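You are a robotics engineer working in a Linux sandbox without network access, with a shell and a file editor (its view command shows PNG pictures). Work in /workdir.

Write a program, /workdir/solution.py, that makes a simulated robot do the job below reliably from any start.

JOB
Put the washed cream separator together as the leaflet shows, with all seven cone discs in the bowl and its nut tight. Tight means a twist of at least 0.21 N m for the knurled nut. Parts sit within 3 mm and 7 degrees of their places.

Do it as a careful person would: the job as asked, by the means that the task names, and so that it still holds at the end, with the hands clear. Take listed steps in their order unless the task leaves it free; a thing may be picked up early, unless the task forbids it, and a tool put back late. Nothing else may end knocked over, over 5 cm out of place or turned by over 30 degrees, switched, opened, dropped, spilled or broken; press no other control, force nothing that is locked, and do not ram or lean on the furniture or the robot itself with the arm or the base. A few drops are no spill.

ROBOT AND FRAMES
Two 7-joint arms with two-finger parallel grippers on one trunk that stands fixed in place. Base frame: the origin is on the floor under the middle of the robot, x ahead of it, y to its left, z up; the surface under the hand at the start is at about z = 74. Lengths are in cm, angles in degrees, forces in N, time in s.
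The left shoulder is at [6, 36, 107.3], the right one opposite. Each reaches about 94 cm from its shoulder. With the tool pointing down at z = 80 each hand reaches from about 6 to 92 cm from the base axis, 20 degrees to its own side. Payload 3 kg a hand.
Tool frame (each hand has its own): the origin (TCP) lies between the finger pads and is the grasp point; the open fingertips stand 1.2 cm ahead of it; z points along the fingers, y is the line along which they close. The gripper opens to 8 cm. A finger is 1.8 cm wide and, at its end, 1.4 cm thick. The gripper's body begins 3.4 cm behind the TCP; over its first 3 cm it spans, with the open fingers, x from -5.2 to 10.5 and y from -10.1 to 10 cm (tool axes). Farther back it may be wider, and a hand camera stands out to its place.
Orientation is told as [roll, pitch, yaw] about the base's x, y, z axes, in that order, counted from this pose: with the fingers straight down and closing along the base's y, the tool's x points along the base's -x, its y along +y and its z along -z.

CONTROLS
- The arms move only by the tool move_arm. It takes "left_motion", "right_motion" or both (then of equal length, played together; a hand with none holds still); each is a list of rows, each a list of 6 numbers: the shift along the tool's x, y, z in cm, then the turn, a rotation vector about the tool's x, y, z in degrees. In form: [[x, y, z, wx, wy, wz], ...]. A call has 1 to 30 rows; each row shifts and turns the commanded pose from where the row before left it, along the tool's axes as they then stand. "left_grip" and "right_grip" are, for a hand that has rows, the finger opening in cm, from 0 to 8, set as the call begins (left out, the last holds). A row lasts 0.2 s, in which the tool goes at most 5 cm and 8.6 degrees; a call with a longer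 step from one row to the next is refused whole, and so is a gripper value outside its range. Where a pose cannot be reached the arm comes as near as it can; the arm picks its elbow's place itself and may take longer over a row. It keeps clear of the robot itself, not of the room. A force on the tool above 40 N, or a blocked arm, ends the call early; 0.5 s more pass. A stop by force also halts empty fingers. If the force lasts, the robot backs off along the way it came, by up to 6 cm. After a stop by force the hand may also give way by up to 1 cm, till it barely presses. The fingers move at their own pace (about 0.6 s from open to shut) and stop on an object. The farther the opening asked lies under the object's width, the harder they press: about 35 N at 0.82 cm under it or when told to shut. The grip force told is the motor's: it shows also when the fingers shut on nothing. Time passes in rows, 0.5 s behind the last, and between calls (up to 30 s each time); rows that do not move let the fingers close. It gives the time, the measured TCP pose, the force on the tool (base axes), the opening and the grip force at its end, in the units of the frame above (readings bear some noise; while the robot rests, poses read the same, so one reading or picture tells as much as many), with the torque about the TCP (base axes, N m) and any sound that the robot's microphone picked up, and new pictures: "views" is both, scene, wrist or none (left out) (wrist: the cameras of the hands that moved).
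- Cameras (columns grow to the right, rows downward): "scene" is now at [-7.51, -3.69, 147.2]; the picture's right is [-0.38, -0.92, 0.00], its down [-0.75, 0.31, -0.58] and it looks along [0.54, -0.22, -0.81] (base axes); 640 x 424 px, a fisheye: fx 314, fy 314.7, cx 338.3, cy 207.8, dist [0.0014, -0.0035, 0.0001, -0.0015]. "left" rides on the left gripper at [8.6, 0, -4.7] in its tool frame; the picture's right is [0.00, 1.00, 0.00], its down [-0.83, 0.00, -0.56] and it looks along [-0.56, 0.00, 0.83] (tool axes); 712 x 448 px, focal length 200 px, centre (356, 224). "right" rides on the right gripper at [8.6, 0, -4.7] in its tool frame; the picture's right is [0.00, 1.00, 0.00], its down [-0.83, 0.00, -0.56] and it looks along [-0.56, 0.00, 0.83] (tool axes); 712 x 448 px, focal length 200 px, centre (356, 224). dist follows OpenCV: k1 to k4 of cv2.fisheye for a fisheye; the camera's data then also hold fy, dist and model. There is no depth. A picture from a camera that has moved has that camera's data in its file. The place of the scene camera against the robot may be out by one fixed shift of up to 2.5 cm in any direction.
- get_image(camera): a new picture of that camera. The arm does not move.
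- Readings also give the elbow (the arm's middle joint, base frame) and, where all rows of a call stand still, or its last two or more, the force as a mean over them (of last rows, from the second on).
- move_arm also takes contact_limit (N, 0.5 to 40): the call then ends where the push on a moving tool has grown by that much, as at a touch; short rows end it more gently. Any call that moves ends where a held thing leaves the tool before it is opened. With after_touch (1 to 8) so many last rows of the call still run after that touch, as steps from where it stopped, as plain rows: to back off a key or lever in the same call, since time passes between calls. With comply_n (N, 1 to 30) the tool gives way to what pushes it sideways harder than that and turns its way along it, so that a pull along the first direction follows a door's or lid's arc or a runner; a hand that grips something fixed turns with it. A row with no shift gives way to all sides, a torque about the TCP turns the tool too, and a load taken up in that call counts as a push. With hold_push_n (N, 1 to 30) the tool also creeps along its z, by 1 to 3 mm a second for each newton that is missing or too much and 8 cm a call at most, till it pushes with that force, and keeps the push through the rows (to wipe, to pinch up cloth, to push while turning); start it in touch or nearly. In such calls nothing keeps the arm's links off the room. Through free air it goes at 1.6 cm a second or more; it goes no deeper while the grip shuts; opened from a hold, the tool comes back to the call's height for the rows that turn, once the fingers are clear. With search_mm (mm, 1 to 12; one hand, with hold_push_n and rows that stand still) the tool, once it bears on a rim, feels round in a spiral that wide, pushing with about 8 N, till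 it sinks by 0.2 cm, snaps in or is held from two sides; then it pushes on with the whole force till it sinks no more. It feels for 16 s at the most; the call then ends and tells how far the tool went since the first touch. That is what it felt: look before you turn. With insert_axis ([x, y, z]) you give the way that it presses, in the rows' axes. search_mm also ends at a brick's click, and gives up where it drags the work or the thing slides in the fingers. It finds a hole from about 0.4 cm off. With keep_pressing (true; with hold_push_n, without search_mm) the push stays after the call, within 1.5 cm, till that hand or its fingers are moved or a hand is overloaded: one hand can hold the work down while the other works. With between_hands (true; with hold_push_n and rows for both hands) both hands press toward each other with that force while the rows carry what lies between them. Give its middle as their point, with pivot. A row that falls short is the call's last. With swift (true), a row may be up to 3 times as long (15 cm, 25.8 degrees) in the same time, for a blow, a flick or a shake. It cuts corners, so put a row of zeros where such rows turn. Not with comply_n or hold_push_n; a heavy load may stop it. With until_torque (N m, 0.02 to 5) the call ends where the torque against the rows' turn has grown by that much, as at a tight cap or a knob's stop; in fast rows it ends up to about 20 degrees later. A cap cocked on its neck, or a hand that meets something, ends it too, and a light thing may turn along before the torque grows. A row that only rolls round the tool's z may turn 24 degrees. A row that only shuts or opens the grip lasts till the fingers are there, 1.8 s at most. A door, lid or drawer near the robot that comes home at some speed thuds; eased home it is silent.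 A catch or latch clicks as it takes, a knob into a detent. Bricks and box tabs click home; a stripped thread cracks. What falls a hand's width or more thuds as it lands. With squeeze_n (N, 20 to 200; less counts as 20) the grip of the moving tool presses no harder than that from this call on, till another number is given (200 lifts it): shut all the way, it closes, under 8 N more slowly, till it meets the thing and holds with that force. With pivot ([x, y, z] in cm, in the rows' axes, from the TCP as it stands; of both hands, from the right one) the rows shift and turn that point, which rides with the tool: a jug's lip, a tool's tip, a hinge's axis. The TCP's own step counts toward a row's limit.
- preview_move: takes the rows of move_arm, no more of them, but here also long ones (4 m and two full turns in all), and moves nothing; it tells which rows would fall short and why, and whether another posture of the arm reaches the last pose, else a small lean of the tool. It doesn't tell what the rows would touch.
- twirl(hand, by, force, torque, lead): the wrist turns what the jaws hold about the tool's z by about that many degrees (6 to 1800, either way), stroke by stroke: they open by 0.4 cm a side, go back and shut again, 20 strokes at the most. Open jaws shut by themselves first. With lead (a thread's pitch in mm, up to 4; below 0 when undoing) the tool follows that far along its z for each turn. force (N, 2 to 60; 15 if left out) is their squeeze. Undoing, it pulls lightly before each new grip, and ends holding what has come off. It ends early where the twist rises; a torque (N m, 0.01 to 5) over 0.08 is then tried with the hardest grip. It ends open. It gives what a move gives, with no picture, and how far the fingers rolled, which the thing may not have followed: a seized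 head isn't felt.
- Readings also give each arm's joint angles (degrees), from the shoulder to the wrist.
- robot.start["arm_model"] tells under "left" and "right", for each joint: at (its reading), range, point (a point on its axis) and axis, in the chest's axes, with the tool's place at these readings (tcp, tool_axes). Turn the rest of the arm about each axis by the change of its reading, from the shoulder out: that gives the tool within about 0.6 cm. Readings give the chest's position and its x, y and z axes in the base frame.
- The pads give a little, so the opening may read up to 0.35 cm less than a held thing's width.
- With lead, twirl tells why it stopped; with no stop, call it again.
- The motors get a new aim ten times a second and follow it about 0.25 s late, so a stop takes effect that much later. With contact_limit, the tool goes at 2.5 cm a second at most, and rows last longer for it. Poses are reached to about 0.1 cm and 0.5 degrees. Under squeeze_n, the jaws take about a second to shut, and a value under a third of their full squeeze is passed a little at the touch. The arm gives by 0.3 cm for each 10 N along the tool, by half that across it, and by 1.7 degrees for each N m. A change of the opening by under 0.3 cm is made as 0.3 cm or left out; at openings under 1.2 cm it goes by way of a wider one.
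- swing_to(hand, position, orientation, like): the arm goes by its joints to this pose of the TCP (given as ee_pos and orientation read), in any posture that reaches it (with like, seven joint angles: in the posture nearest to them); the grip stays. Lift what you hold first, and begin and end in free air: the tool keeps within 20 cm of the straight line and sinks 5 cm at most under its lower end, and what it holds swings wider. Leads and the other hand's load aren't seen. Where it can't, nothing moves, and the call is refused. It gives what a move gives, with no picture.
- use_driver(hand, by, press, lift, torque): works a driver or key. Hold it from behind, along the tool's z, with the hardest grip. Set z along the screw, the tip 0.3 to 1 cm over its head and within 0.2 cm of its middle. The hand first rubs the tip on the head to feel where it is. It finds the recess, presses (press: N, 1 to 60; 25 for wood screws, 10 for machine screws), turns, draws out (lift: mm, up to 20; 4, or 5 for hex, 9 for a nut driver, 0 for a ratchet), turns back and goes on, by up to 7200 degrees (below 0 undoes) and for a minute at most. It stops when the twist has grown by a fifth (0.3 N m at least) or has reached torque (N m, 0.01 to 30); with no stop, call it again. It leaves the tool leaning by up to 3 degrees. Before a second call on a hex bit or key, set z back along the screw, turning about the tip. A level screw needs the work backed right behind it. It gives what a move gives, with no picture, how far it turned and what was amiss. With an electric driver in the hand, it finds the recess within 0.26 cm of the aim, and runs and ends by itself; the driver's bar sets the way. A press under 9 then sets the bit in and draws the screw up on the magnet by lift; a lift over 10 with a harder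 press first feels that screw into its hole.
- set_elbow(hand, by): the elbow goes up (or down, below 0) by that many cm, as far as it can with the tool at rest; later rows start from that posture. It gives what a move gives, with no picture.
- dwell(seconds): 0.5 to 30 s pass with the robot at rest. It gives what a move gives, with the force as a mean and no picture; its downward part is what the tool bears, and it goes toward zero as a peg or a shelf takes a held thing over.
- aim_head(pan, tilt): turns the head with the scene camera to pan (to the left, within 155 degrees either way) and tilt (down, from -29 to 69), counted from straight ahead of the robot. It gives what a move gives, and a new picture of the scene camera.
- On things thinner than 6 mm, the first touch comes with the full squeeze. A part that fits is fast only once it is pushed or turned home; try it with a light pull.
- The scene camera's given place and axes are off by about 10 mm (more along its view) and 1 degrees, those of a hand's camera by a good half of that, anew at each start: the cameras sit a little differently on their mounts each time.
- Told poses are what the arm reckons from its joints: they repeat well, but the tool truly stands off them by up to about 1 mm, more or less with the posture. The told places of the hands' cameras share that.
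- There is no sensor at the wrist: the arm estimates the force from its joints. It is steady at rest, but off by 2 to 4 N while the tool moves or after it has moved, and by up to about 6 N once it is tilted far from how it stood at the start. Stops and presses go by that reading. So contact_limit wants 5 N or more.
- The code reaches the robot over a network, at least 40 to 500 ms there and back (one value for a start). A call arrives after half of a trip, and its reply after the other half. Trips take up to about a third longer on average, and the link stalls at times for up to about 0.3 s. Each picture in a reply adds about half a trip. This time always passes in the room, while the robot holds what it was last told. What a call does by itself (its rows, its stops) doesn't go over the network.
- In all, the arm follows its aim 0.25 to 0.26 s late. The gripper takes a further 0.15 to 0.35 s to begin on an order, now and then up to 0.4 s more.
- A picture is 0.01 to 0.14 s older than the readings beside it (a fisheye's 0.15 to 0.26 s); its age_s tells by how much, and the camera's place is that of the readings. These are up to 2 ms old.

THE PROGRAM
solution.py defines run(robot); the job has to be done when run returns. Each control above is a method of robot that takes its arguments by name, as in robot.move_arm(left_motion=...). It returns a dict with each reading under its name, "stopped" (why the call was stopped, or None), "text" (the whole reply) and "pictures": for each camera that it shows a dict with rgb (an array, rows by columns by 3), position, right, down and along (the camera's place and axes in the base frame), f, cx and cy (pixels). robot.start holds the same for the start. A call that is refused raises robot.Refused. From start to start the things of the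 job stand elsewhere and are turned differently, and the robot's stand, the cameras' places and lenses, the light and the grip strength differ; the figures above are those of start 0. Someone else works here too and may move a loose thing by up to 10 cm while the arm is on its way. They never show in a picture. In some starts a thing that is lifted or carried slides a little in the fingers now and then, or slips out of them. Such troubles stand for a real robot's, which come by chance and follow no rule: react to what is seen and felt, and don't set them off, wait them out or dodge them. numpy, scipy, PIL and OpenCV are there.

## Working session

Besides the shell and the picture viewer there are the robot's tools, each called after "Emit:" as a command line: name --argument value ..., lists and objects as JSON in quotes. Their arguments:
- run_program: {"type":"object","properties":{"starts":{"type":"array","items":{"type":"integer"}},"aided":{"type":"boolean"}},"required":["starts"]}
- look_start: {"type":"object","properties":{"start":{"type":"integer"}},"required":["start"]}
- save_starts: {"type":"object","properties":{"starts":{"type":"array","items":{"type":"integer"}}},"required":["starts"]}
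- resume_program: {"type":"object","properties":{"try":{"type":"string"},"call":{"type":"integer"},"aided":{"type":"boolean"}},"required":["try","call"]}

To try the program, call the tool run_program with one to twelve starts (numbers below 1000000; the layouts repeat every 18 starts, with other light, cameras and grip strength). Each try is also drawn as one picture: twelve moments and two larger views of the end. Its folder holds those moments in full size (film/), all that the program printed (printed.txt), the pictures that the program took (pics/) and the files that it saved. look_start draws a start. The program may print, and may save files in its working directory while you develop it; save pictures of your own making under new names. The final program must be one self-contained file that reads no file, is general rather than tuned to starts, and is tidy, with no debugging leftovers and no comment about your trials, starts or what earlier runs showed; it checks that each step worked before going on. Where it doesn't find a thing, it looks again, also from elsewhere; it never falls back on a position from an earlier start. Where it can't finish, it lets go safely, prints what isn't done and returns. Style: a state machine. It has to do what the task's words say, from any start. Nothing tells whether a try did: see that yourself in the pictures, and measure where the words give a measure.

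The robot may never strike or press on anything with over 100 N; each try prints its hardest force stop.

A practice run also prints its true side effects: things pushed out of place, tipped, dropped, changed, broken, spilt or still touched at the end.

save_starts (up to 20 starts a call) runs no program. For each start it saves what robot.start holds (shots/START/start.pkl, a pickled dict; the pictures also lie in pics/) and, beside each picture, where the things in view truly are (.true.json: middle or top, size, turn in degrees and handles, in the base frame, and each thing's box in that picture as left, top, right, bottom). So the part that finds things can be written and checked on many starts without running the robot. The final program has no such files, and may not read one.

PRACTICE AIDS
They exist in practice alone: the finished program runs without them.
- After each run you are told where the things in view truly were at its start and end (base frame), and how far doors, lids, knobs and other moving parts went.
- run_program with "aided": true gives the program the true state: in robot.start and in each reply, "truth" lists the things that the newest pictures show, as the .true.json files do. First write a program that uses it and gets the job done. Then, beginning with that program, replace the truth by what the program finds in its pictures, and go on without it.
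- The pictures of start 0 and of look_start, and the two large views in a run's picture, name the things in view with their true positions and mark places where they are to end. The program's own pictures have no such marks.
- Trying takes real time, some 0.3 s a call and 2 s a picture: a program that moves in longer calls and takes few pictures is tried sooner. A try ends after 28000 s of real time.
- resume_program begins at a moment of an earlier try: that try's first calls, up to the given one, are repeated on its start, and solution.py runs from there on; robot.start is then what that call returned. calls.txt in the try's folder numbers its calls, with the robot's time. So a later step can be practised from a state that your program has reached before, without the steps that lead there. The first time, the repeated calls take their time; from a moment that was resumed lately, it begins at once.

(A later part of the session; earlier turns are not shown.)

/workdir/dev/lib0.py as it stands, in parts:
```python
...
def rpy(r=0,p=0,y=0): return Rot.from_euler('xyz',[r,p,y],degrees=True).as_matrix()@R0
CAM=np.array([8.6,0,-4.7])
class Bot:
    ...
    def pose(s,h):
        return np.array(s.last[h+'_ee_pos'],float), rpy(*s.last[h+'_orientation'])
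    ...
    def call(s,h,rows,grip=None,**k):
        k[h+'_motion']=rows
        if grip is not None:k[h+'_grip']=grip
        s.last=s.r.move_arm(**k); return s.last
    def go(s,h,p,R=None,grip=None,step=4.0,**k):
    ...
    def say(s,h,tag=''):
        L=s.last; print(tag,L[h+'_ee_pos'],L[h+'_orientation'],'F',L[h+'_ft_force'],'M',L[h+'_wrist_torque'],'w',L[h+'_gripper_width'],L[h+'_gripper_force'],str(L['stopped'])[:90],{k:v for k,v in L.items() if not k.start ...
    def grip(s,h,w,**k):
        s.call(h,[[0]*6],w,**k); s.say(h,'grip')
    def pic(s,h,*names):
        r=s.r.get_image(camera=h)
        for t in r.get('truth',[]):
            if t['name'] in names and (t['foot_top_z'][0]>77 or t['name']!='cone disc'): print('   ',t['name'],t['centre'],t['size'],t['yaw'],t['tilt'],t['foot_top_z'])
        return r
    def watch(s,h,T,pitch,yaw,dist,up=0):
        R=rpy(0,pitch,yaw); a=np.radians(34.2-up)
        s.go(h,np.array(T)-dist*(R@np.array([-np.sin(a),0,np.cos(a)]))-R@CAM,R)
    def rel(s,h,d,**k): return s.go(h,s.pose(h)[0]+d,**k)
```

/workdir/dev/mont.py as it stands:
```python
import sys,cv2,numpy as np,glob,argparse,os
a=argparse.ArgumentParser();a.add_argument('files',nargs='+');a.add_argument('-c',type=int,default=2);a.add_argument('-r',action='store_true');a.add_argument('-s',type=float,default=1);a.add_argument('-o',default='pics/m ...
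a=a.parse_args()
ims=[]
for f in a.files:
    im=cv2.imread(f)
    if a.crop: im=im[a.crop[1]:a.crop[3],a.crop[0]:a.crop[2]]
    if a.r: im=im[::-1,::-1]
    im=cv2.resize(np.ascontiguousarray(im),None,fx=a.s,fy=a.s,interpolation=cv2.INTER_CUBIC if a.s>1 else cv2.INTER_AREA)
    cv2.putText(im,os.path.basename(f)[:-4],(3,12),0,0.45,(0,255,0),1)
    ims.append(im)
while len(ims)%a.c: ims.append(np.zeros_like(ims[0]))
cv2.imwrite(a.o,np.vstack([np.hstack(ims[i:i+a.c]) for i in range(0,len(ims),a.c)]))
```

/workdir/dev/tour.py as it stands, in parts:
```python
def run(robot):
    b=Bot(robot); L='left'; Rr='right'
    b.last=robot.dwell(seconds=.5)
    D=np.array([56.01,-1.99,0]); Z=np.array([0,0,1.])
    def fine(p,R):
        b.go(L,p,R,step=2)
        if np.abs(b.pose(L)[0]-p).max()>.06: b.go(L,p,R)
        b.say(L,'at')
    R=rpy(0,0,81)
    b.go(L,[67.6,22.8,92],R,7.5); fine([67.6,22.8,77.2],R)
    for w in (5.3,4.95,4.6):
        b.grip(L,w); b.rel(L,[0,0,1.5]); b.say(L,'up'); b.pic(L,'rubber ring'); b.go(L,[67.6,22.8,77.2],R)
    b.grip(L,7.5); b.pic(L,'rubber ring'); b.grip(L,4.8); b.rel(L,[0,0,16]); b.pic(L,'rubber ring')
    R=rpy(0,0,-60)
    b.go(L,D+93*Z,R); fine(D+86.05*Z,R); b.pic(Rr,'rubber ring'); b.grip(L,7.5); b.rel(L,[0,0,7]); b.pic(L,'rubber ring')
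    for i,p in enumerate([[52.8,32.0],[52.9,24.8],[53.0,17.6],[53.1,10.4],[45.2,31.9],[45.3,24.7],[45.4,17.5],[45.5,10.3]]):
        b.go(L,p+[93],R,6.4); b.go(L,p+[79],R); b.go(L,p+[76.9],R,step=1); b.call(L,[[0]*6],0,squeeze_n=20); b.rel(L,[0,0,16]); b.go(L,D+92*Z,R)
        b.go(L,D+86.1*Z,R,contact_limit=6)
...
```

View /workdir/pics/m.png

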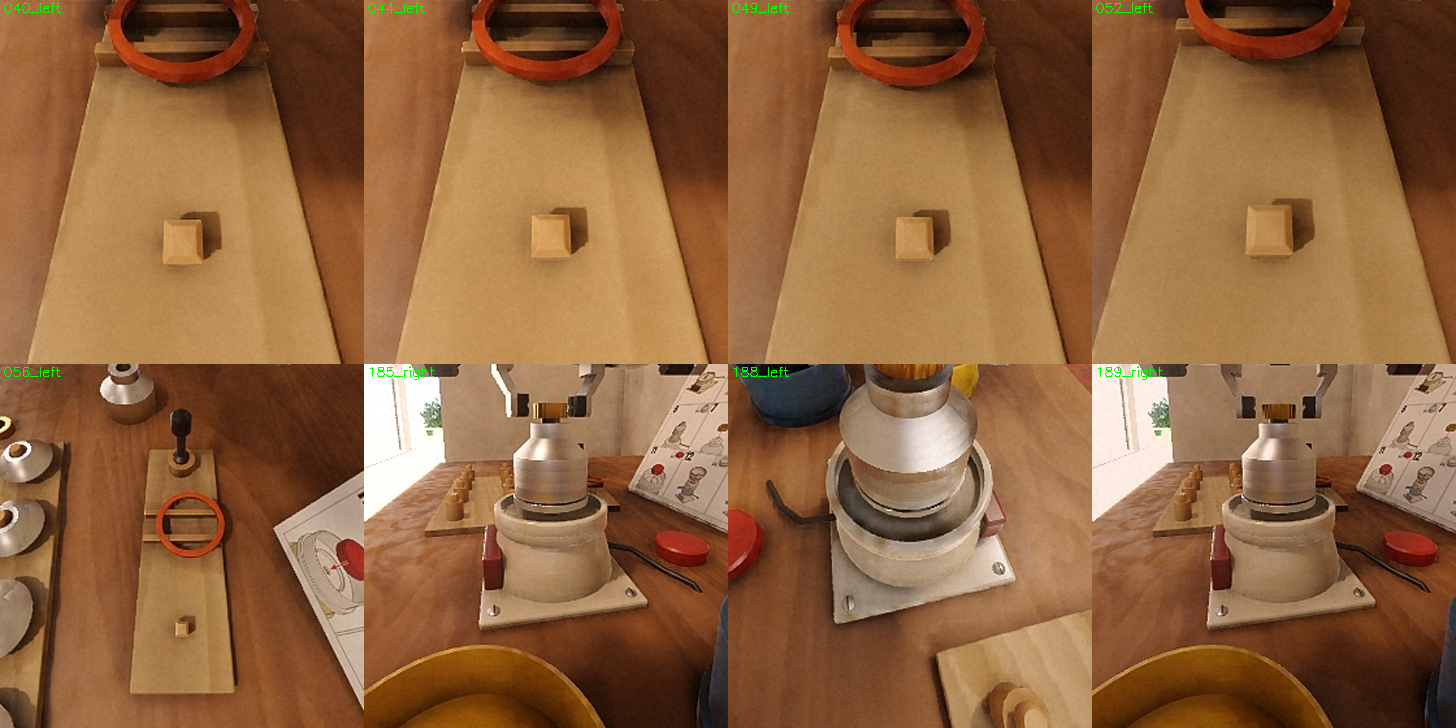

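```bash
cd /workdir; cp dev/tour.py dev/tour_bowl.py; python3 - <<'E'
s=open('dev/tour.py').read()
a=s.index("    b.go(L,[67.6,22.8,92]")
s=s[:a]+'''    b.go(L,[67.6,22.8,92],R,1.3); fine([67.6,22.8,78.4],R); b.go(L,[67.6,22.8,76.6],R,step=.1,contact_limit=5); b.say(L); b.pic(L,'rubber ring')
    b.rel(L,[0,0,.05])
    for w in (1.9,2.25,2.6): b.grip(L,w)
    b.pic(L,'rubber ring'); b.rel(L,[0,0,16]); b.say(L); b.pic(L,'rubber ring')
    R=rpy(0,0,-90)
    b.go(L,D+93*Z,R); b.pic(Rr,'rubber ring'); b.go(L,D+86.05*Z+[0,.15,0],R,contact_limit=6); b.pic(Rr,'rubber ring'); b.grip(L,1.8); b.pic(Rr,'rubber ring'); b.rel(L,[0,0,7]); b.pic(L,'rubber ring')
'''
open('dev/tour.py','w').write(s)
E
cat dev/lib0.py dev/tour.py > solution.py
```

```text
(no output)
```

Emit:
resume_program --try "006_start1" --call 24 --aided true

```text
start 1: the program ran to its end; ended at 69 s after 21 calls; force stops 0; side effects: none; picture: runs/010_start1/film.png
truly, at the start (base frame, cm): bowl base middle [45.5, -3.4, 78.6], turned 160.0 degrees; rubber ring middle [67.6, 22.8, 76.1], turned -99.0 degrees; cone disc middle [52.8, 32.0, 77.0], turned -89.0 degrees; cone disc middle [52.9, 24.8, 77.0], turned -89.0 degrees; cone disc middle [53.0, 17.6, 77.0], turned -89.0 degrees; cone disc middle [53.1, 10.4, 77.0], turned -89.0 degrees; cone disc middle [45.2, 31.9, 77.0], turned -89.0 degrees; cone disc middle [45.3, 24.7, 77.0], turned -89.0 degrees; cone disc middle [45.4, 17.5, 77.0], turned -89.0 degrees; necked disc middle [45.5, 10.3, 77.4], turned -89.0 degrees; bowl hood middle [63.7, 40.6, 77.0], turned -91.0 degrees; milk spout middle [62.7, -20.6, 76.8], turned -139.0 degrees; cream spout middle [48.4, -20.9, 76.2], turned -123.0 degrees; float chamber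 middle [57.7, -37.7, 75.7], turned 90.0 degrees; float middle [69.7, -2.1, 74.8], turned 68.0 degrees; milk vat middle [74.0, -42.3, 77.1], turned -112.0 degrees
truly, at the end (base frame, cm): bowl base middle [56.0, -2.0, 84.6], turned -177.0 degrees; rubber ring middle [56.0, -2.0, 81.6], turned 91.0 degrees; cone disc middle [52.8, 32.0, 77.0], turned -89.0 degrees; cone disc middle [52.9, 24.8, 77.0], turned -89.0 degrees; cone disc middle [53.0, 17.6, 77.0], turned -89.0 degrees; cone disc middle [53.1, 10.4, 77.0], turned -89.0 degrees; cone disc middle [45.2, 31.9, 77.0], turned -89.0 degrees; cone disc middle [45.3, 24.7, 77.0], turned -89.0 degrees; cone disc middle [45.4, 17.5, 77.0], turned -89.0 degrees; necked disc middle [45.5, 10.3, 77.4], turned -89.0 degrees; bowl hood middle [63.7, 40.6, 77.0], turned -91.0 degrees; milk spout middle [62.7, -20.6, 76.8], turned -139.0 degrees; cream spout middle [48.4, -20.9, 76.2], turned -123.0 degrees; float chamber middle [57.7, -37.7, 75.7], turned 90.0 degrees; float middle [69.7, -2.1, 74.8], turned 68.0 degrees; milk vat middle [74.0, -42.3, 77.1], turned -112.0 degrees
at [67.61, 22.74, 78.38] [0.0, -0.1, 80.9] F [-0.4, -0.5, -2.0] M [0.17, 0.19, -0.02] w 1.29 0.1 None {}
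STOP stopped in row 16 (left hand): the force on the tool changed
go left [67.6 22.8 76.6] err [ 0.01 -0.04  0.52] [ 0.1  -0.02 -0.1 ] F [-1.4, 0.1, -0.2] w 1.29 0.0 t 45.3
 [67.61, 22.76, 77.12] [0.0, -0.1, 80.9] F [-1.4, 0.1, -0.2] M [0.21, -0.01, -0.09] w 1.29 0.0 stopped in row 16 (left hand): the force on the tool changed by as much as was asked; the  {}
    rubber ring [67.6, 22.8, 76.1] [6.0, 6.0, 0.5] -99.0 0 [75.9, 76.4]
grip [67.61, 22.73, 77.13] [0.0, 0.2, 81.2] F [-1.1, 0.3, -0.2] M [0.1, 0.02, -0.18] w 1.85 0.0 None {}
grip [67.61, 22.73, 77.13] [0.0, 0.2, 81.2] F [-1.3, 0.6, -0.5] M [0.1, 0.0, -0.19] w 1.97 0.1 None {}
grip [67.61, 22.73, 77.13] [0.0, 0.2, 81.2] F [-1.2, 0.5, -0.5] M [0.11, 0.0, -0.18] w 2.07 0.0 None {}
    rubber ring [67.6, 22.8, 76.1] [6.0, 6.0, 0.5] -99.0 0 [75.9, 76.4]
 [67.54, 22.81, 93.22] [-0.1, 0.2, 81.2] F [0.2, -0.8, -1.2] M [0.15, 0.08, -0.11] w 2.09 0.0 None {}
    rubber ring [67.6, 22.9, 92.3] [6.0, 6.0, 0.5] -99.0 0 [92.0, 92.5]
    rubber ring [56.1, -2.1, 92.0] [6.0, 6.0, 0.5] 90.0 0 [91.7, 92.2]
    rubber ring [56.0, -1.9, 85.1] [6.0, 6.0, 0.5] 90.0 0 [84.8, 85.3]
grip [55.92, -1.78, 86.04] [-0.2, -0.4, -89.9] F [-0.1, -0.4, -0.7] M [0.04, 0.03, -0.02] w 1.79 0.0 None {}
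    rubber ring [56.0, -2.0, 81.6] [6.0, 6.0, 0.5] 91.0 0 [81.4, 81.9]
    rubber ring [56.0, -2.0, 81.6] [6.0, 6.0, 0.5] 91.0 0 [81.4, 81.9]
```

```bash
cd /workdir; tail -2 runs/009_start1/calls.txt; cat > dev/tour.py <<'E'
def run(robot):
    b=Bot(robot); L='left'; H='right'
    b.last=robot.dwell(seconds=.5)
    D=np.array([56.01,-1.99,0]); Z=np.array([0,0,1.])
    def fine(p,R,h=H):
        b.go(h,p,R,step=2)
        if np.abs(b.pose(h)[0]-p).max()>.06: b.go(h,p,R)
    u=lambda a:np.array([np.cos(np.radians(a)),np.sin(np.radians(a)),0])
    b.rel(L,[0,0,8]); b.go(L,[50,30,98],rpy(0,0,-80),8); b.watch(L,D+84*Z,-50,-70,33)
    b.go(H,[52,-25,98],rpy(0,0,40))
    def place(name,c,a,r,z,w,a2,foot,w2):
        R=rpy(0,0,a+180); p=np.array(c)+r*u(a)+z*Z
        b.go(H,[p[0],p[1],b.pose(H)[0][2]],R,w); b.go(H,p+5*Z,R); fine(p,R); b.grip(H,0); b.go(H,[p[0],p[1],max(91,foot+3)+z],R); b.pic(H,name)
        R=rpy(0,0,a2+180); p=D+r*u(a2)+z*Z
        b.go(H,p+max(91,foot+3)*Z,R); b.pic(L,name); b.go(H,p+(foot+2)*Z,R,contact_limit=6); fine(p+(foot+1.5)*Z,R); b.pic(H,name)
        b.go(H,p+(foot-1)*Z,R,contact_limit=6,step=.15); b.say(H); b.call(H,[[0]*6],w2); b.go(H,p+max(93,foot+6)*Z,R); b.pic(H,name)
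    place('milk spout',np.array([62.7,-20.6,74])-2.5*u(-139),-139,7.8,2.7,4,135,80,3.5)
    place('cream spout',np.array([48.4,-20.9,74])-2.5*u(-123),-123,7.0,2.7,4,-135,85,3.5)
    place('float chamber',[57.7,-37.7,74],180,4.85,2.9,2,-160,89,1.3)
    place('float',[69.7,-2.1,74],-10,0,1.9,7,-160,90,5.35)
    place('milk vat',[74,-42.3,74],180,6.75,5.4,2.5,-160,92,2)
    b.go(H,[45,-25,104],rpy(0,-30,50))
    R=rpy(0,0,-30); b.go(L,[60,30,104],R,4); b.go(L,[68.65,29.5,90],R); fine([68.65,29.5,82.2],R,L); b.grip(L,0); b.rel(L,[0,0,26]); b.pic(L,'vat stopper'); b.go(L,D+108*Z,R); b.pic(H,'vat stopper'); fine(D+103*Z,R,L); b.pic(L); b.go(L,D+98*Z,R,contact_limit=6,step=.2); b.grip(L,3); b.rel(L,[0,0,6]); b.pic(L,'vat stopper')
E
sed -i "s/'right joints','stopped'/'right joints','stop'/" dev/lib0.py
cat dev/lib0.py dev/tour.py > solution.py
```

```text
153 399.1 s get_image
154 399.4 s get_image
```

Emit:
resume_program --try "009_start1" --call 152 --aided true

```text
start 1: the program ran to its end; ended at 553 s after 103 calls; force stops 6, the hardest at 84 N; side effects: none; picture: runs/011_start1/film.png
truly, at the start (base frame, cm): bowl base middle [45.5, -3.4, 78.6], turned 160.0 degrees; rubber ring middle [67.6, 22.8, 76.1], turned -99.0 degrees; cone disc middle [52.8, 32.0, 77.0], turned -89.0 degrees; cone disc middle [52.9, 24.8, 77.0], turned -89.0 degrees; cone disc middle [53.0, 17.6, 77.0], turned -89.0 degrees; cone disc middle [53.1, 10.4, 77.0], turned -89.0 degrees; cone disc middle [45.2, 31.9, 77.0], turned -89.0 degrees; cone disc middle [45.3, 24.7, 77.0], turned -89.0 degrees; cone disc middle [45.4, 17.5, 77.0], turned -89.0 degrees; necked disc middle [45.5, 10.3, 77.4], turned -89.0 degrees; bowl hood middle [63.7, 40.6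, 77.0], turned -91.0 degrees; milk spout middle [62.7, -20.6, 76.8], turned -139.0 degrees; cream spout middle [48.4, -20.9, 76.2], turned -123.0 degrees; float chamber middle [57.7, -37.7, 75.7], turned 90.0 degrees; float middle [69.7, -2.1, 74.8], turned 68.0 degrees; milk vat middle [74.0, -42.3, 77.1], turned -112.0 degrees
truly, at the end (base frame, cm): rubber ring middle [68.4, 22.7, 76.1], turned -99.0 degrees; bowl hood middle [56.0, -2.0, 84.6], turned -90.0 degrees; milk spout middle [54.2, -0.2, 82.7], turned 135.0 degrees; cream spout middle [54.2, -3.8, 87.1], turned -135.0 degrees; float chamber middle [58.0, -37.7, 75.7], turned 90.0 degrees; float middle [56.1, -1.9, 90.0], turned -82.0 degrees; milk vat middle [74.3, -42.3, 77.1], turned -112.0 degrees; vat stopper middle [56.1, -1.9, 94.6], turned -99.0 degrees; knurled nut middle [56.0, -2.0, 88.6], turned -125.0 degrees; draining board middle [49.2, 21.2, 76.2], turned -89.0 degrees; separator leaflet middle [88.2, 1.9, 87.3], turned -83.0 degrees; small draining board middle [67.4, 21.6, 75.3], turned -99.0 degrees
much as was asked; the {}
    cream spout [54.2, -3.8, 87.1] [15.8, 10.8, 4.4] -135.0 0 [84.9, 89.3]
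STOP stopped in row 3 (right hand): the force on the tool passed 
go right [ 52.85 -37.7   76.9 ] err [0.19 0.1  1.69] [ 0.  -1.   0.4] F [-1.6, 1.2, 4.9] w 1.96 0.0 t 459.7
STOP stopped in row 1 (right hand): the force on the tool passed 
go right [ 52.85 -37.7   76.9 ] err [0.45 0.06 1.72] [ 0.  -0.9  0.5] F [-0.6, 0.9, 6.6] w 1.96 0.0 t 460.8
grip [53.33, -37.67, 78.62] [-0.1, -0.9, 0.4] F [0.9, 0.4, 4.8] M [-0.16, 0.05, -0.08] w 0.0 24.7 None {}
    float chamber [58.0, -37.7, 75.7] [10.8, 10.8, 3.4] 90.0 0 [74.0, 77.4]
    float chamber [58.0, -37.7, 75.7] [10.8, 10.8, 3.4] 90.0 0 [74.0, 77.4]
    float chamber [58.0, -37.7, 75.7] [10.8, 10.8, 3.4] 90.0 0 [74.0, 77.4]
 [51.46, -3.67, 90.97] [0.1, -0.2, 19.8] F [0.6, 1.3, 0.5] M [-0.02, 0.03, -0.01] w 0.0 24.9 None {}
    float chamber [58.0, -37.7, 75.7] [10.8, 10.8, 3.4] 90.0 0 [74.0, 77.4]
grip [69.74, -2.09, 75.9] [0.3, 0.0, 169.8] F [-0.3, 0.9, 0.8] M [-0.05, -0.06, 0.0] w 4.86 32.2 None {}
    float [69.6, -2.2, 93.8] [5.0, 5.0, 1.6] 67.0 1 [93.0, 94.6]
    float [56.1, -1.9, 93.8] [5.0, 5.0, 1.6] -82.0 0 [93.0, 94.6]
    float [56.1, -1.8, 92.4] [5.0, 5.0, 1.6] -82.0 0 [91.5, 93.2]
 [56.03, -1.89, 91.11] [-0.4, -0.1, 20.0] F [-1.8, 0.9, 3.9] M [0.04, 0.03, 0.02] w 4.86 31.9 None {}
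    float [56.1, -1.9, 90.0] [5.0, 5.0, 1.6] -82.0 0 [89.2, 90.8]
STOP stopped in row 3 (right hand): the force on the tool passed 
go right [ 67.25 -42.3   79.4 ] err [0.09 0.04 2.  ] [-0.  -0.1 -0.1] F [-1.5, 1.2, 1.3] w 2.47 0.0 t 509.1
STOP stopped in row 1 (right hand): the force on the tool passed 
go right [ 67.25 -42.3   79.4 ] err [ 0.44 -0.1   2.01] [-0.  -0.9 -0.1] F [-0.9, -2.2, 3.5] w 2.47 0.6 t 510.2
grip [67.66, -42.33, 81.4] [0.0, -0.9, -0.1] F [-0.6, -1.0, 5.2] M [0.06, -0.01, -0.22] w 0.0 24.9 None {}
    milk vat [74.3, -42.3, 77.1] [13.8, 13.8, 6.2] -112.0 0 [74.0, 80.2]
    milk vat [74.3, -42.3, 77.1] [13.8, 13.8, 6.2] -112.0 0 [74.0, 80.2]
    milk vat [74.3, -42.3, 77.1] [13.8, 13.8, 6.2] -112.0 0 [74.0, 80.2]
 [49.66, -4.31, 96.31] [0.1, 0.3, 19.8] F [-0.9, 0.4, 0.2] M [0.05, -0.02, 0.02] w 0.0 25.3 None {}
    milk vat [74.3, -42.3, 77.1] [13.8, 13.8, 6.2] -112.0 0 [74.0, 80.2]
grip [68.62, 29.57, 82.19] [-0.5, -0.1, -30.0] F [-0.8, -0.1, -1.4] M [0.19, 0.03, -0.15] w 1.63 32.2 None {}
grip [56.03, -2.01, 98.06] [0.1, -0.1, -30.2] F [-0.9, 0.5, -0.6] M [-0.02, -0.08, -0.07] w 3.04 0.1 None {}
```

```bash
cd /workdir; grep -v STOP runs/011_start1/printed.txt | head -14 | cut -c1-120; awk '$2>450 && $2<458' runs/011_start1/calls.txt; python3 - <<'E'
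s=open('dev/tour.py').read()
s='\n'.join(l for l in s.split('\n') if "spout'" not in l and 'b.watch' not in l and '[52,-25,98]' not in l)
s=s.replace('a+180','a+90').replace('a2+180','a2+90').replace("74],180,4.85,2.9,2,-160,89","74],-90,4.85,2.9,2,-60,88.7").replace("74],-10,0,1.9,7,-160,90","74],80,0,1.9,7,-60,89.7").replace("74],180,6.75,5.4,2.5,-160,92","74],-90,6.75,5.4,2.5,-60,91.5").replace("D+98*Z","D+97*Z")
open('dev/tour.py','w').write(s)
E
cat dev/lib0.py dev/tour.py > solution.py
```

```text
grip [58.72, -24.1, 76.7] [0.0, 0.1, 41.0] F [0.2, 0.8, 0.1] M [-0.02, 0.04, 0.03] w 1.8 32.5 None {}
    milk spout [62.6, -20.6, 93.9] [15.8, 10.8, 5.7] -139.0 0 [91.0, 96.8]
    milk spout [54.1, -0.1, 93.8] [15.8, 10.8, 5.7] 135.0 1 [90.9, 96.7]
    milk spout [54.2, -0.1, 84.4] [15.8, 10.8, 5.7] 135.0 0 [81.5, 87.2]
go right [50.49  3.53 81.7 ] err [0.07 0.01 0.86] [-0.07 -0.07 -0.1 ] F [-1.5, 0.9, -0.3] w 1.8 31.9 t 427.8
 [50.56, 3.54, 82.56] [0.0, -0.1, -45.1] F [-1.5, 0.9, -0.3] M [-0.08, -0.09, 0.05] w 1.8 31.9 stopped in row 14 (right 
    milk spout [54.2, -0.1, 82.7] [15.8, 10.8, 5.7] 135.0 0 [79.9, 85.6]
grip [45.96, -24.61, 76.68] [0.0, 0.1, 57.3] F [-0.9, 1.3, 0.3] M [-0.06, -0.03, 0.06] w 1.77 32.2 None {}
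    cream spout [48.2, -21.1, 93.2] [15.8, 10.8, 4.4] -123.0 0 [90.9, 95.4]
    cream spout [54.3, -3.9, 93.4] [15.8, 10.8, 4.4] -135.0 1 [91.1, 95.7]
    cream spout [54.1, -3.9, 88.8] [15.8, 10.8, 4.4] -135.0 0 [86.5, 91.0]
go right [51.06 -6.94 86.7 ] err [0.05 0.04 0.87] [-0.   -0.14 -0.  ] F [-0.9, 0.9, 1.2] w 1.77 32.5 t 451.4
 [51.11, -6.9, 87.57] [-0.1, -0.1, 45.0] F [-0.9, 0.9, 1.2] M [-0.09, -0.18, -0.01] w 1.77 32.5 stopped in row 14 (right
    cream spout [54.2, -3.8, 87.1] [15.8, 10.8, 4.4] -135.0 0 [84.9, 89.3]
185 451.4 s move_arm
186 452.7 s move_arm
187 454.0 s move_arm
188 454.1 s get_image
189 456.7 s move_arm
```

Emit:
resume_program --try "011_start1" --call 188 --aided true

```text
start 1: the program ran to its end; ended at 551 s after 66 calls; force stops 0; side effects: none; picture: runs/012_start1/film.png
truly, at the start (base frame, cm): bowl base middle [45.5, -3.4, 78.6], turned 160.0 degrees; rubber ring middle [67.6, 22.8, 76.1], turned -99.0 degrees; cone disc middle [52.8, 32.0, 77.0], turned -89.0 degrees; cone disc middle [52.9, 24.8, 77.0], turned -89.0 degrees; cone disc middle [53.0, 17.6, 77.0], turned -89.0 degrees; cone disc middle [53.1, 10.4, 77.0], turned -89.0 degrees; cone disc middle [45.2, 31.9, 77.0], turned -89.0 degrees; cone disc middle [45.3, 24.7, 77.0], turned -89.0 degrees; cone disc middle [45.4, 17.5, 77.0], turned -89.0 degrees; necked disc middle [45.5, 10.3, 77.4], turned -89.0 degrees; bowl hood middle [63.7, 40.6, 77.0], turned -91.0 degrees; milk spout middle [62.7, -20.6, 76.8], turned -139.0 degrees; cream spout middle [48.4, -20.9, 76.2], turned -123.0 degrees; float chamber middle [57.7, -37.7, 75.7], turned 90.0 degrees; float middle [69.7, -2.1, 74.8], turned 68.0 degrees; milk vat middle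 [74.0, -42.3, 77.1], turned -112.0 degrees
truly, at the end (base frame, cm): rubber ring middle [68.4, 22.7, 76.1], turned -99.0 degrees; milk spout middle [54.3, -0.2, 82.7], turned 135.0 degrees; cream spout middle [54.4, -3.7, 87.1], turned -135.0 degrees; float chamber middle [56.1, -1.9, 90.3], turned 119.0 degrees; milk vat middle [56.1, -2.0, 94.4], turned -82.0 degrees; vat stopper middle [56.1, -2.0, 97.2], turned -98.0 degrees; separator leaflet middle [88.2, 1.9, 87.3], turned -83.0 degrees; draining board middle [49.2, 21.2, 76.2], turned -89.0 degrees; small draining board middle [67.4, 21.6, 75.3], turned -99.0 degrees
, -2.0, 90.3] [10.8, 10.8, 3.4] 119.0 0 [88.6, 92.0]
STOP stopped in row 3 (right hand): the arm was blocked (forearm 
go right [69.7 -2.1 75.9] err [0.04 0.09 0.38] [-0.02 -0.1  -0.3 ] F [0.3, -0.1, 0.2] w 7.0 0.1 t 487.2
STOP stopped in row 1 (right hand): the arm was blocked; the comm
go right [69.7 -2.1 75.9] err [0.01 0.13 0.4 ] [ 0.05 -0.31 -0.3 ] F [0.2, -0.6, 0.5] w 7.0 0.1 t 488.4
grip [69.71, -1.97, 76.3] [-0.1, 0.3, 169.7] F [0.1, -0.5, 0.4] M [0.08, 0.02, -0.11] w 4.83 32.3 None {}
    float [69.7, -2.0, 93.1] [5.0, 5.0, 1.6] 68.0 0 [92.3, 94.0]
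    float [56.0, -2.0, 93.1] [5.0, 5.0, 1.6] -71.0 0 [92.3, 93.9]
    float [56.1, -1.9, 91.6] [5.0, 5.0, 1.6] -72.0 0 [90.8, 92.4]
STOP stopped in row 11 (right hand): the force on the tool change
go right [56.01 -1.99 90.6 ] err [-0.01 -0.03  1.42] [-0.15  0.26  0.  ] F [-0.6, 0.1, 2.5] w 4.83 31.8 t 501.9
 [56.0, -2.02, 92.02] [0.0, 0.3, 30.0] F [-0.6, 0.1, 2.5] M [0.09, 0.06, -0.06] w 4.83 31.8 stopped in row 11 (right hand): the force on the tool changed by as much as was asked; the {}
    float [56.0, -2.0, 90.5] [5.0, 5.0, 1.6] -72.0 0 [89.7, 91.3]
grip [74.0, -48.99, 79.43] [0.3, -0.1, 0.1] F [0.0, 1.8, 1.1] M [-0.09, -0.03, -0.08] w 0.32 32.2 None {}
    milk vat [74.0, -42.3, 97.5] [13.8, 13.8, 6.2] -112.0 1 [94.2, 100.7]
    milk vat [56.2, -1.8, 97.5] [13.8, 13.8, 6.2] -82.0 1 [94.3, 100.7]
    milk vat [56.0, -2.0, 96.0] [13.8, 13.8, 6.2] -82.0 1 [92.8, 99.2]
STOP stopped in row 15 (right hand): the force on the tool change
go right [59.38 -7.84 95.9 ] err [0.05 0.03 0.82] [ 0.4   0.11 -0.1 ] F [-0.1, 0.5, -0.2] w 0.32 32.3 t 524.0
 [59.43, -7.81, 96.72] [0.4, -0.1, 29.9] F [-0.1, 0.5, -0.2] M [0.02, 0.01, -0.02] w 0.32 32.3 stopped in row 15 (right hand): the force on the tool changed by as much as was asked; the {}
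    milk vat [56.1, -2.0, 94.4] [13.8, 13.8, 6.2] -82.0 0 [91.3, 97.5]
grip [68.67, 29.47, 82.23] [0.0, 0.1, -30.4] F [-1.7, 0.2, -0.2] M [0.07, -0.05, -0.14] w 1.65 31.9 None {}
    vat stopper [68.5, 29.5, 104.9] [1.8, 1.8, 7.6] -98.0 1 [101.1, 108.7]
    vat stopper [56.1, -2.0, 104.7] [1.8, 1.8, 7.6] -98.0 1 [100.8, 108.5]
STOP stopped in row 15 (left hand): the force on the tool changed
go left [56.01 -1.99 97.  ] err [ 0.09 -0.06  3.52] [ 0.17 -0.1  -0.3 ] F [-0.3, -1.5, 0.3] w 1.67 31.4 t 548.5
grip [56.1, -2.05, 100.52] [0.1, 0.0, -30.3] F [-0.5, -1.4, 0.4] M [0.18, -0.03, -0.2] w 2.96 0.1 None {}
    vat stopper [56.1, -2.0, 97.2] [1.8, 1.8, 7.6] -98.0 1 [93.4, 101.0]
```

```bash
cd /workdir; head -8 runs/012_start1/printed.txt | cut -c1-120; A=($(ls runs/011_start1/pics/*t.png)); F=($(ls runs/012_start1/pics/*t.png)); python3 dev/mont.py ${A[3]} ${A[4]} ${A[7]} ${F[3]} ${F[7]} ${F[8]} ${F[11]} ${F[12]} ${F[14]} ${F[15]} ${F[16]} $(ls runs/010_start1/pics/*left.png | sed -n 4p) -c 4 -r -s 0.95 --crop 116 24 596 448
```

```text
grip [57.75, -42.48, 76.89] [0.1, 0.0, -0.2] F [0.6, 0.0, -0.4] M [0.02, 0.01, -0.14] w 0.32 31.9 None {}
    float chamber [57.8, -37.6, 93.4] [10.8, 10.8, 3.4] 89.0 0 [91.7, 95.1]
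    float chamber [56.0, -2.1, 93.5] [10.8, 10.8, 3.4] 119.0 0 [91.8, 95.2]
    float chamber [56.1, -2.0, 91.9] [10.8, 10.8, 3.4] 119.0 0 [90.2, 93.6]
STOP stopped in row 14 (right hand): the force on the tool change
go right [58.43 -6.19 90.6 ] err [0.11 0.04 0.9 ] [-0.05  0.09 -0.  ] F [1.4, 0.4, -0.6] w 0.32 31.7 t 477.2
 [58.54, -6.15, 91.5] [0.0, 0.1, 30.0] F [1.4, 0.4, -0.6] M [0.03, -0.04, 0.03] w 0.32 31.7 stopped in row 14 (right han
    float chamber [56.1, -2.0, 90.3] [10.8, 10.8, 3.4] 119.0 0 [88.6, 92.0]
```

View /workdir/pics/m.png

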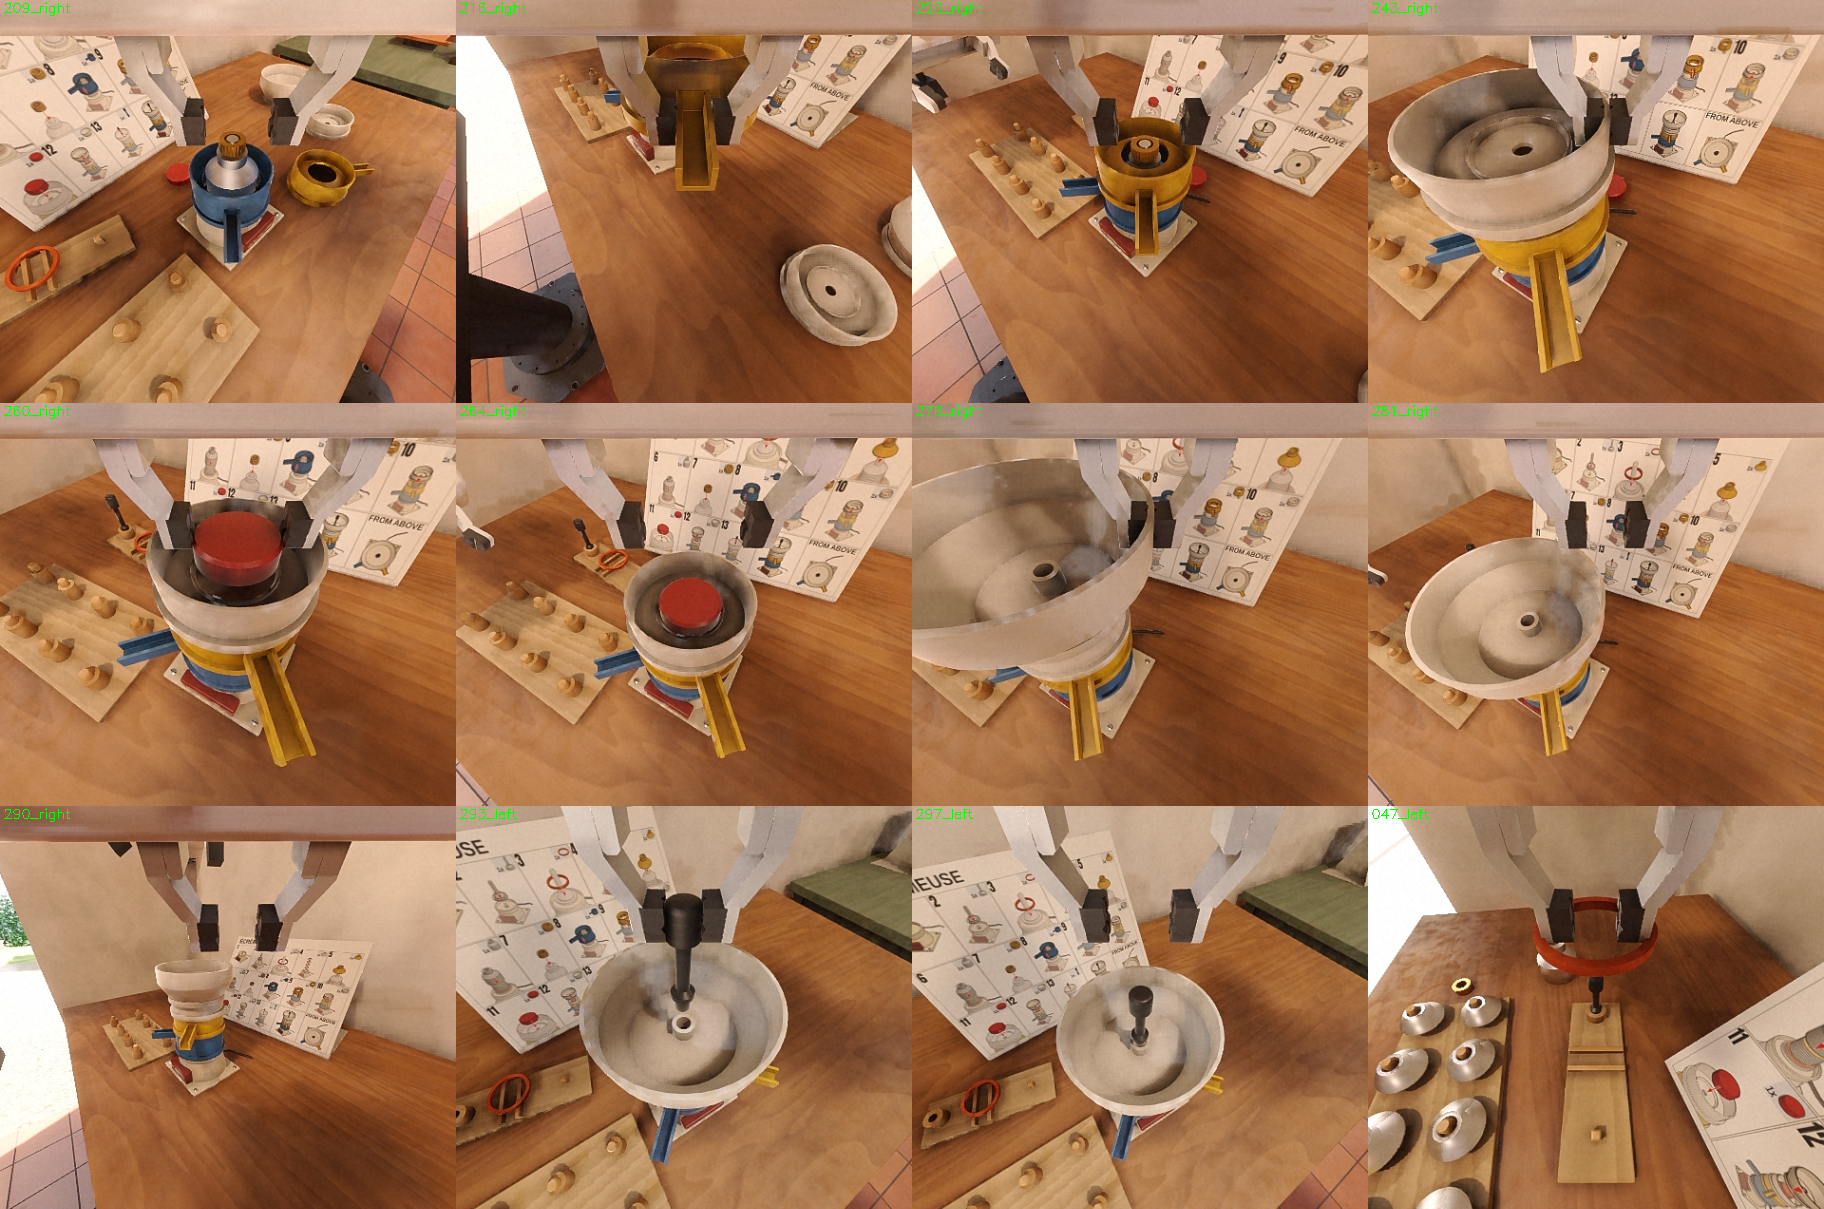

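```bash
cd /workdir
cat > dev/tour.py <<'E'
def run(robot):
    b=Bot(robot)
    for (x,p,yl,yr) in ((44,20,28,-22),(44,20,4,-46),(62,3,4,-46),(62,3,28,-22)):
        R=rpy(0,p,0); rows={}
        for h,y in (('left',yl),('right',yr)): rows[h]=b.rows(*b.pose(h),np.array([x,y,108])-R@CAM,R)
        n=max(map(len,rows.values()))+1
        b.last=robot.move_arm(views='wrist',**{h+'_motion':r+[[0]*6]*(n-len(r)) for h,r in rows.items()})
        if b.last['stopped']: print(b.last['stopped'])
    if abs(robot.start['left_ee_pos'][0]-53.95)<.3:
        for rows in ([[10,0,0,0,0,0],[0,0,10,0,0,90]],[[-25,0,0,0,0,0],[30,0,0,0,0,0],[0,0,0,0,0,-170]]):
            r=robot.preview_move(left_motion=rows); print({k:v for k,v in r.items() if k!='text'})
E
cat dev/lib0.py dev/tour.py > solution.py
```

```text
(no output)
```

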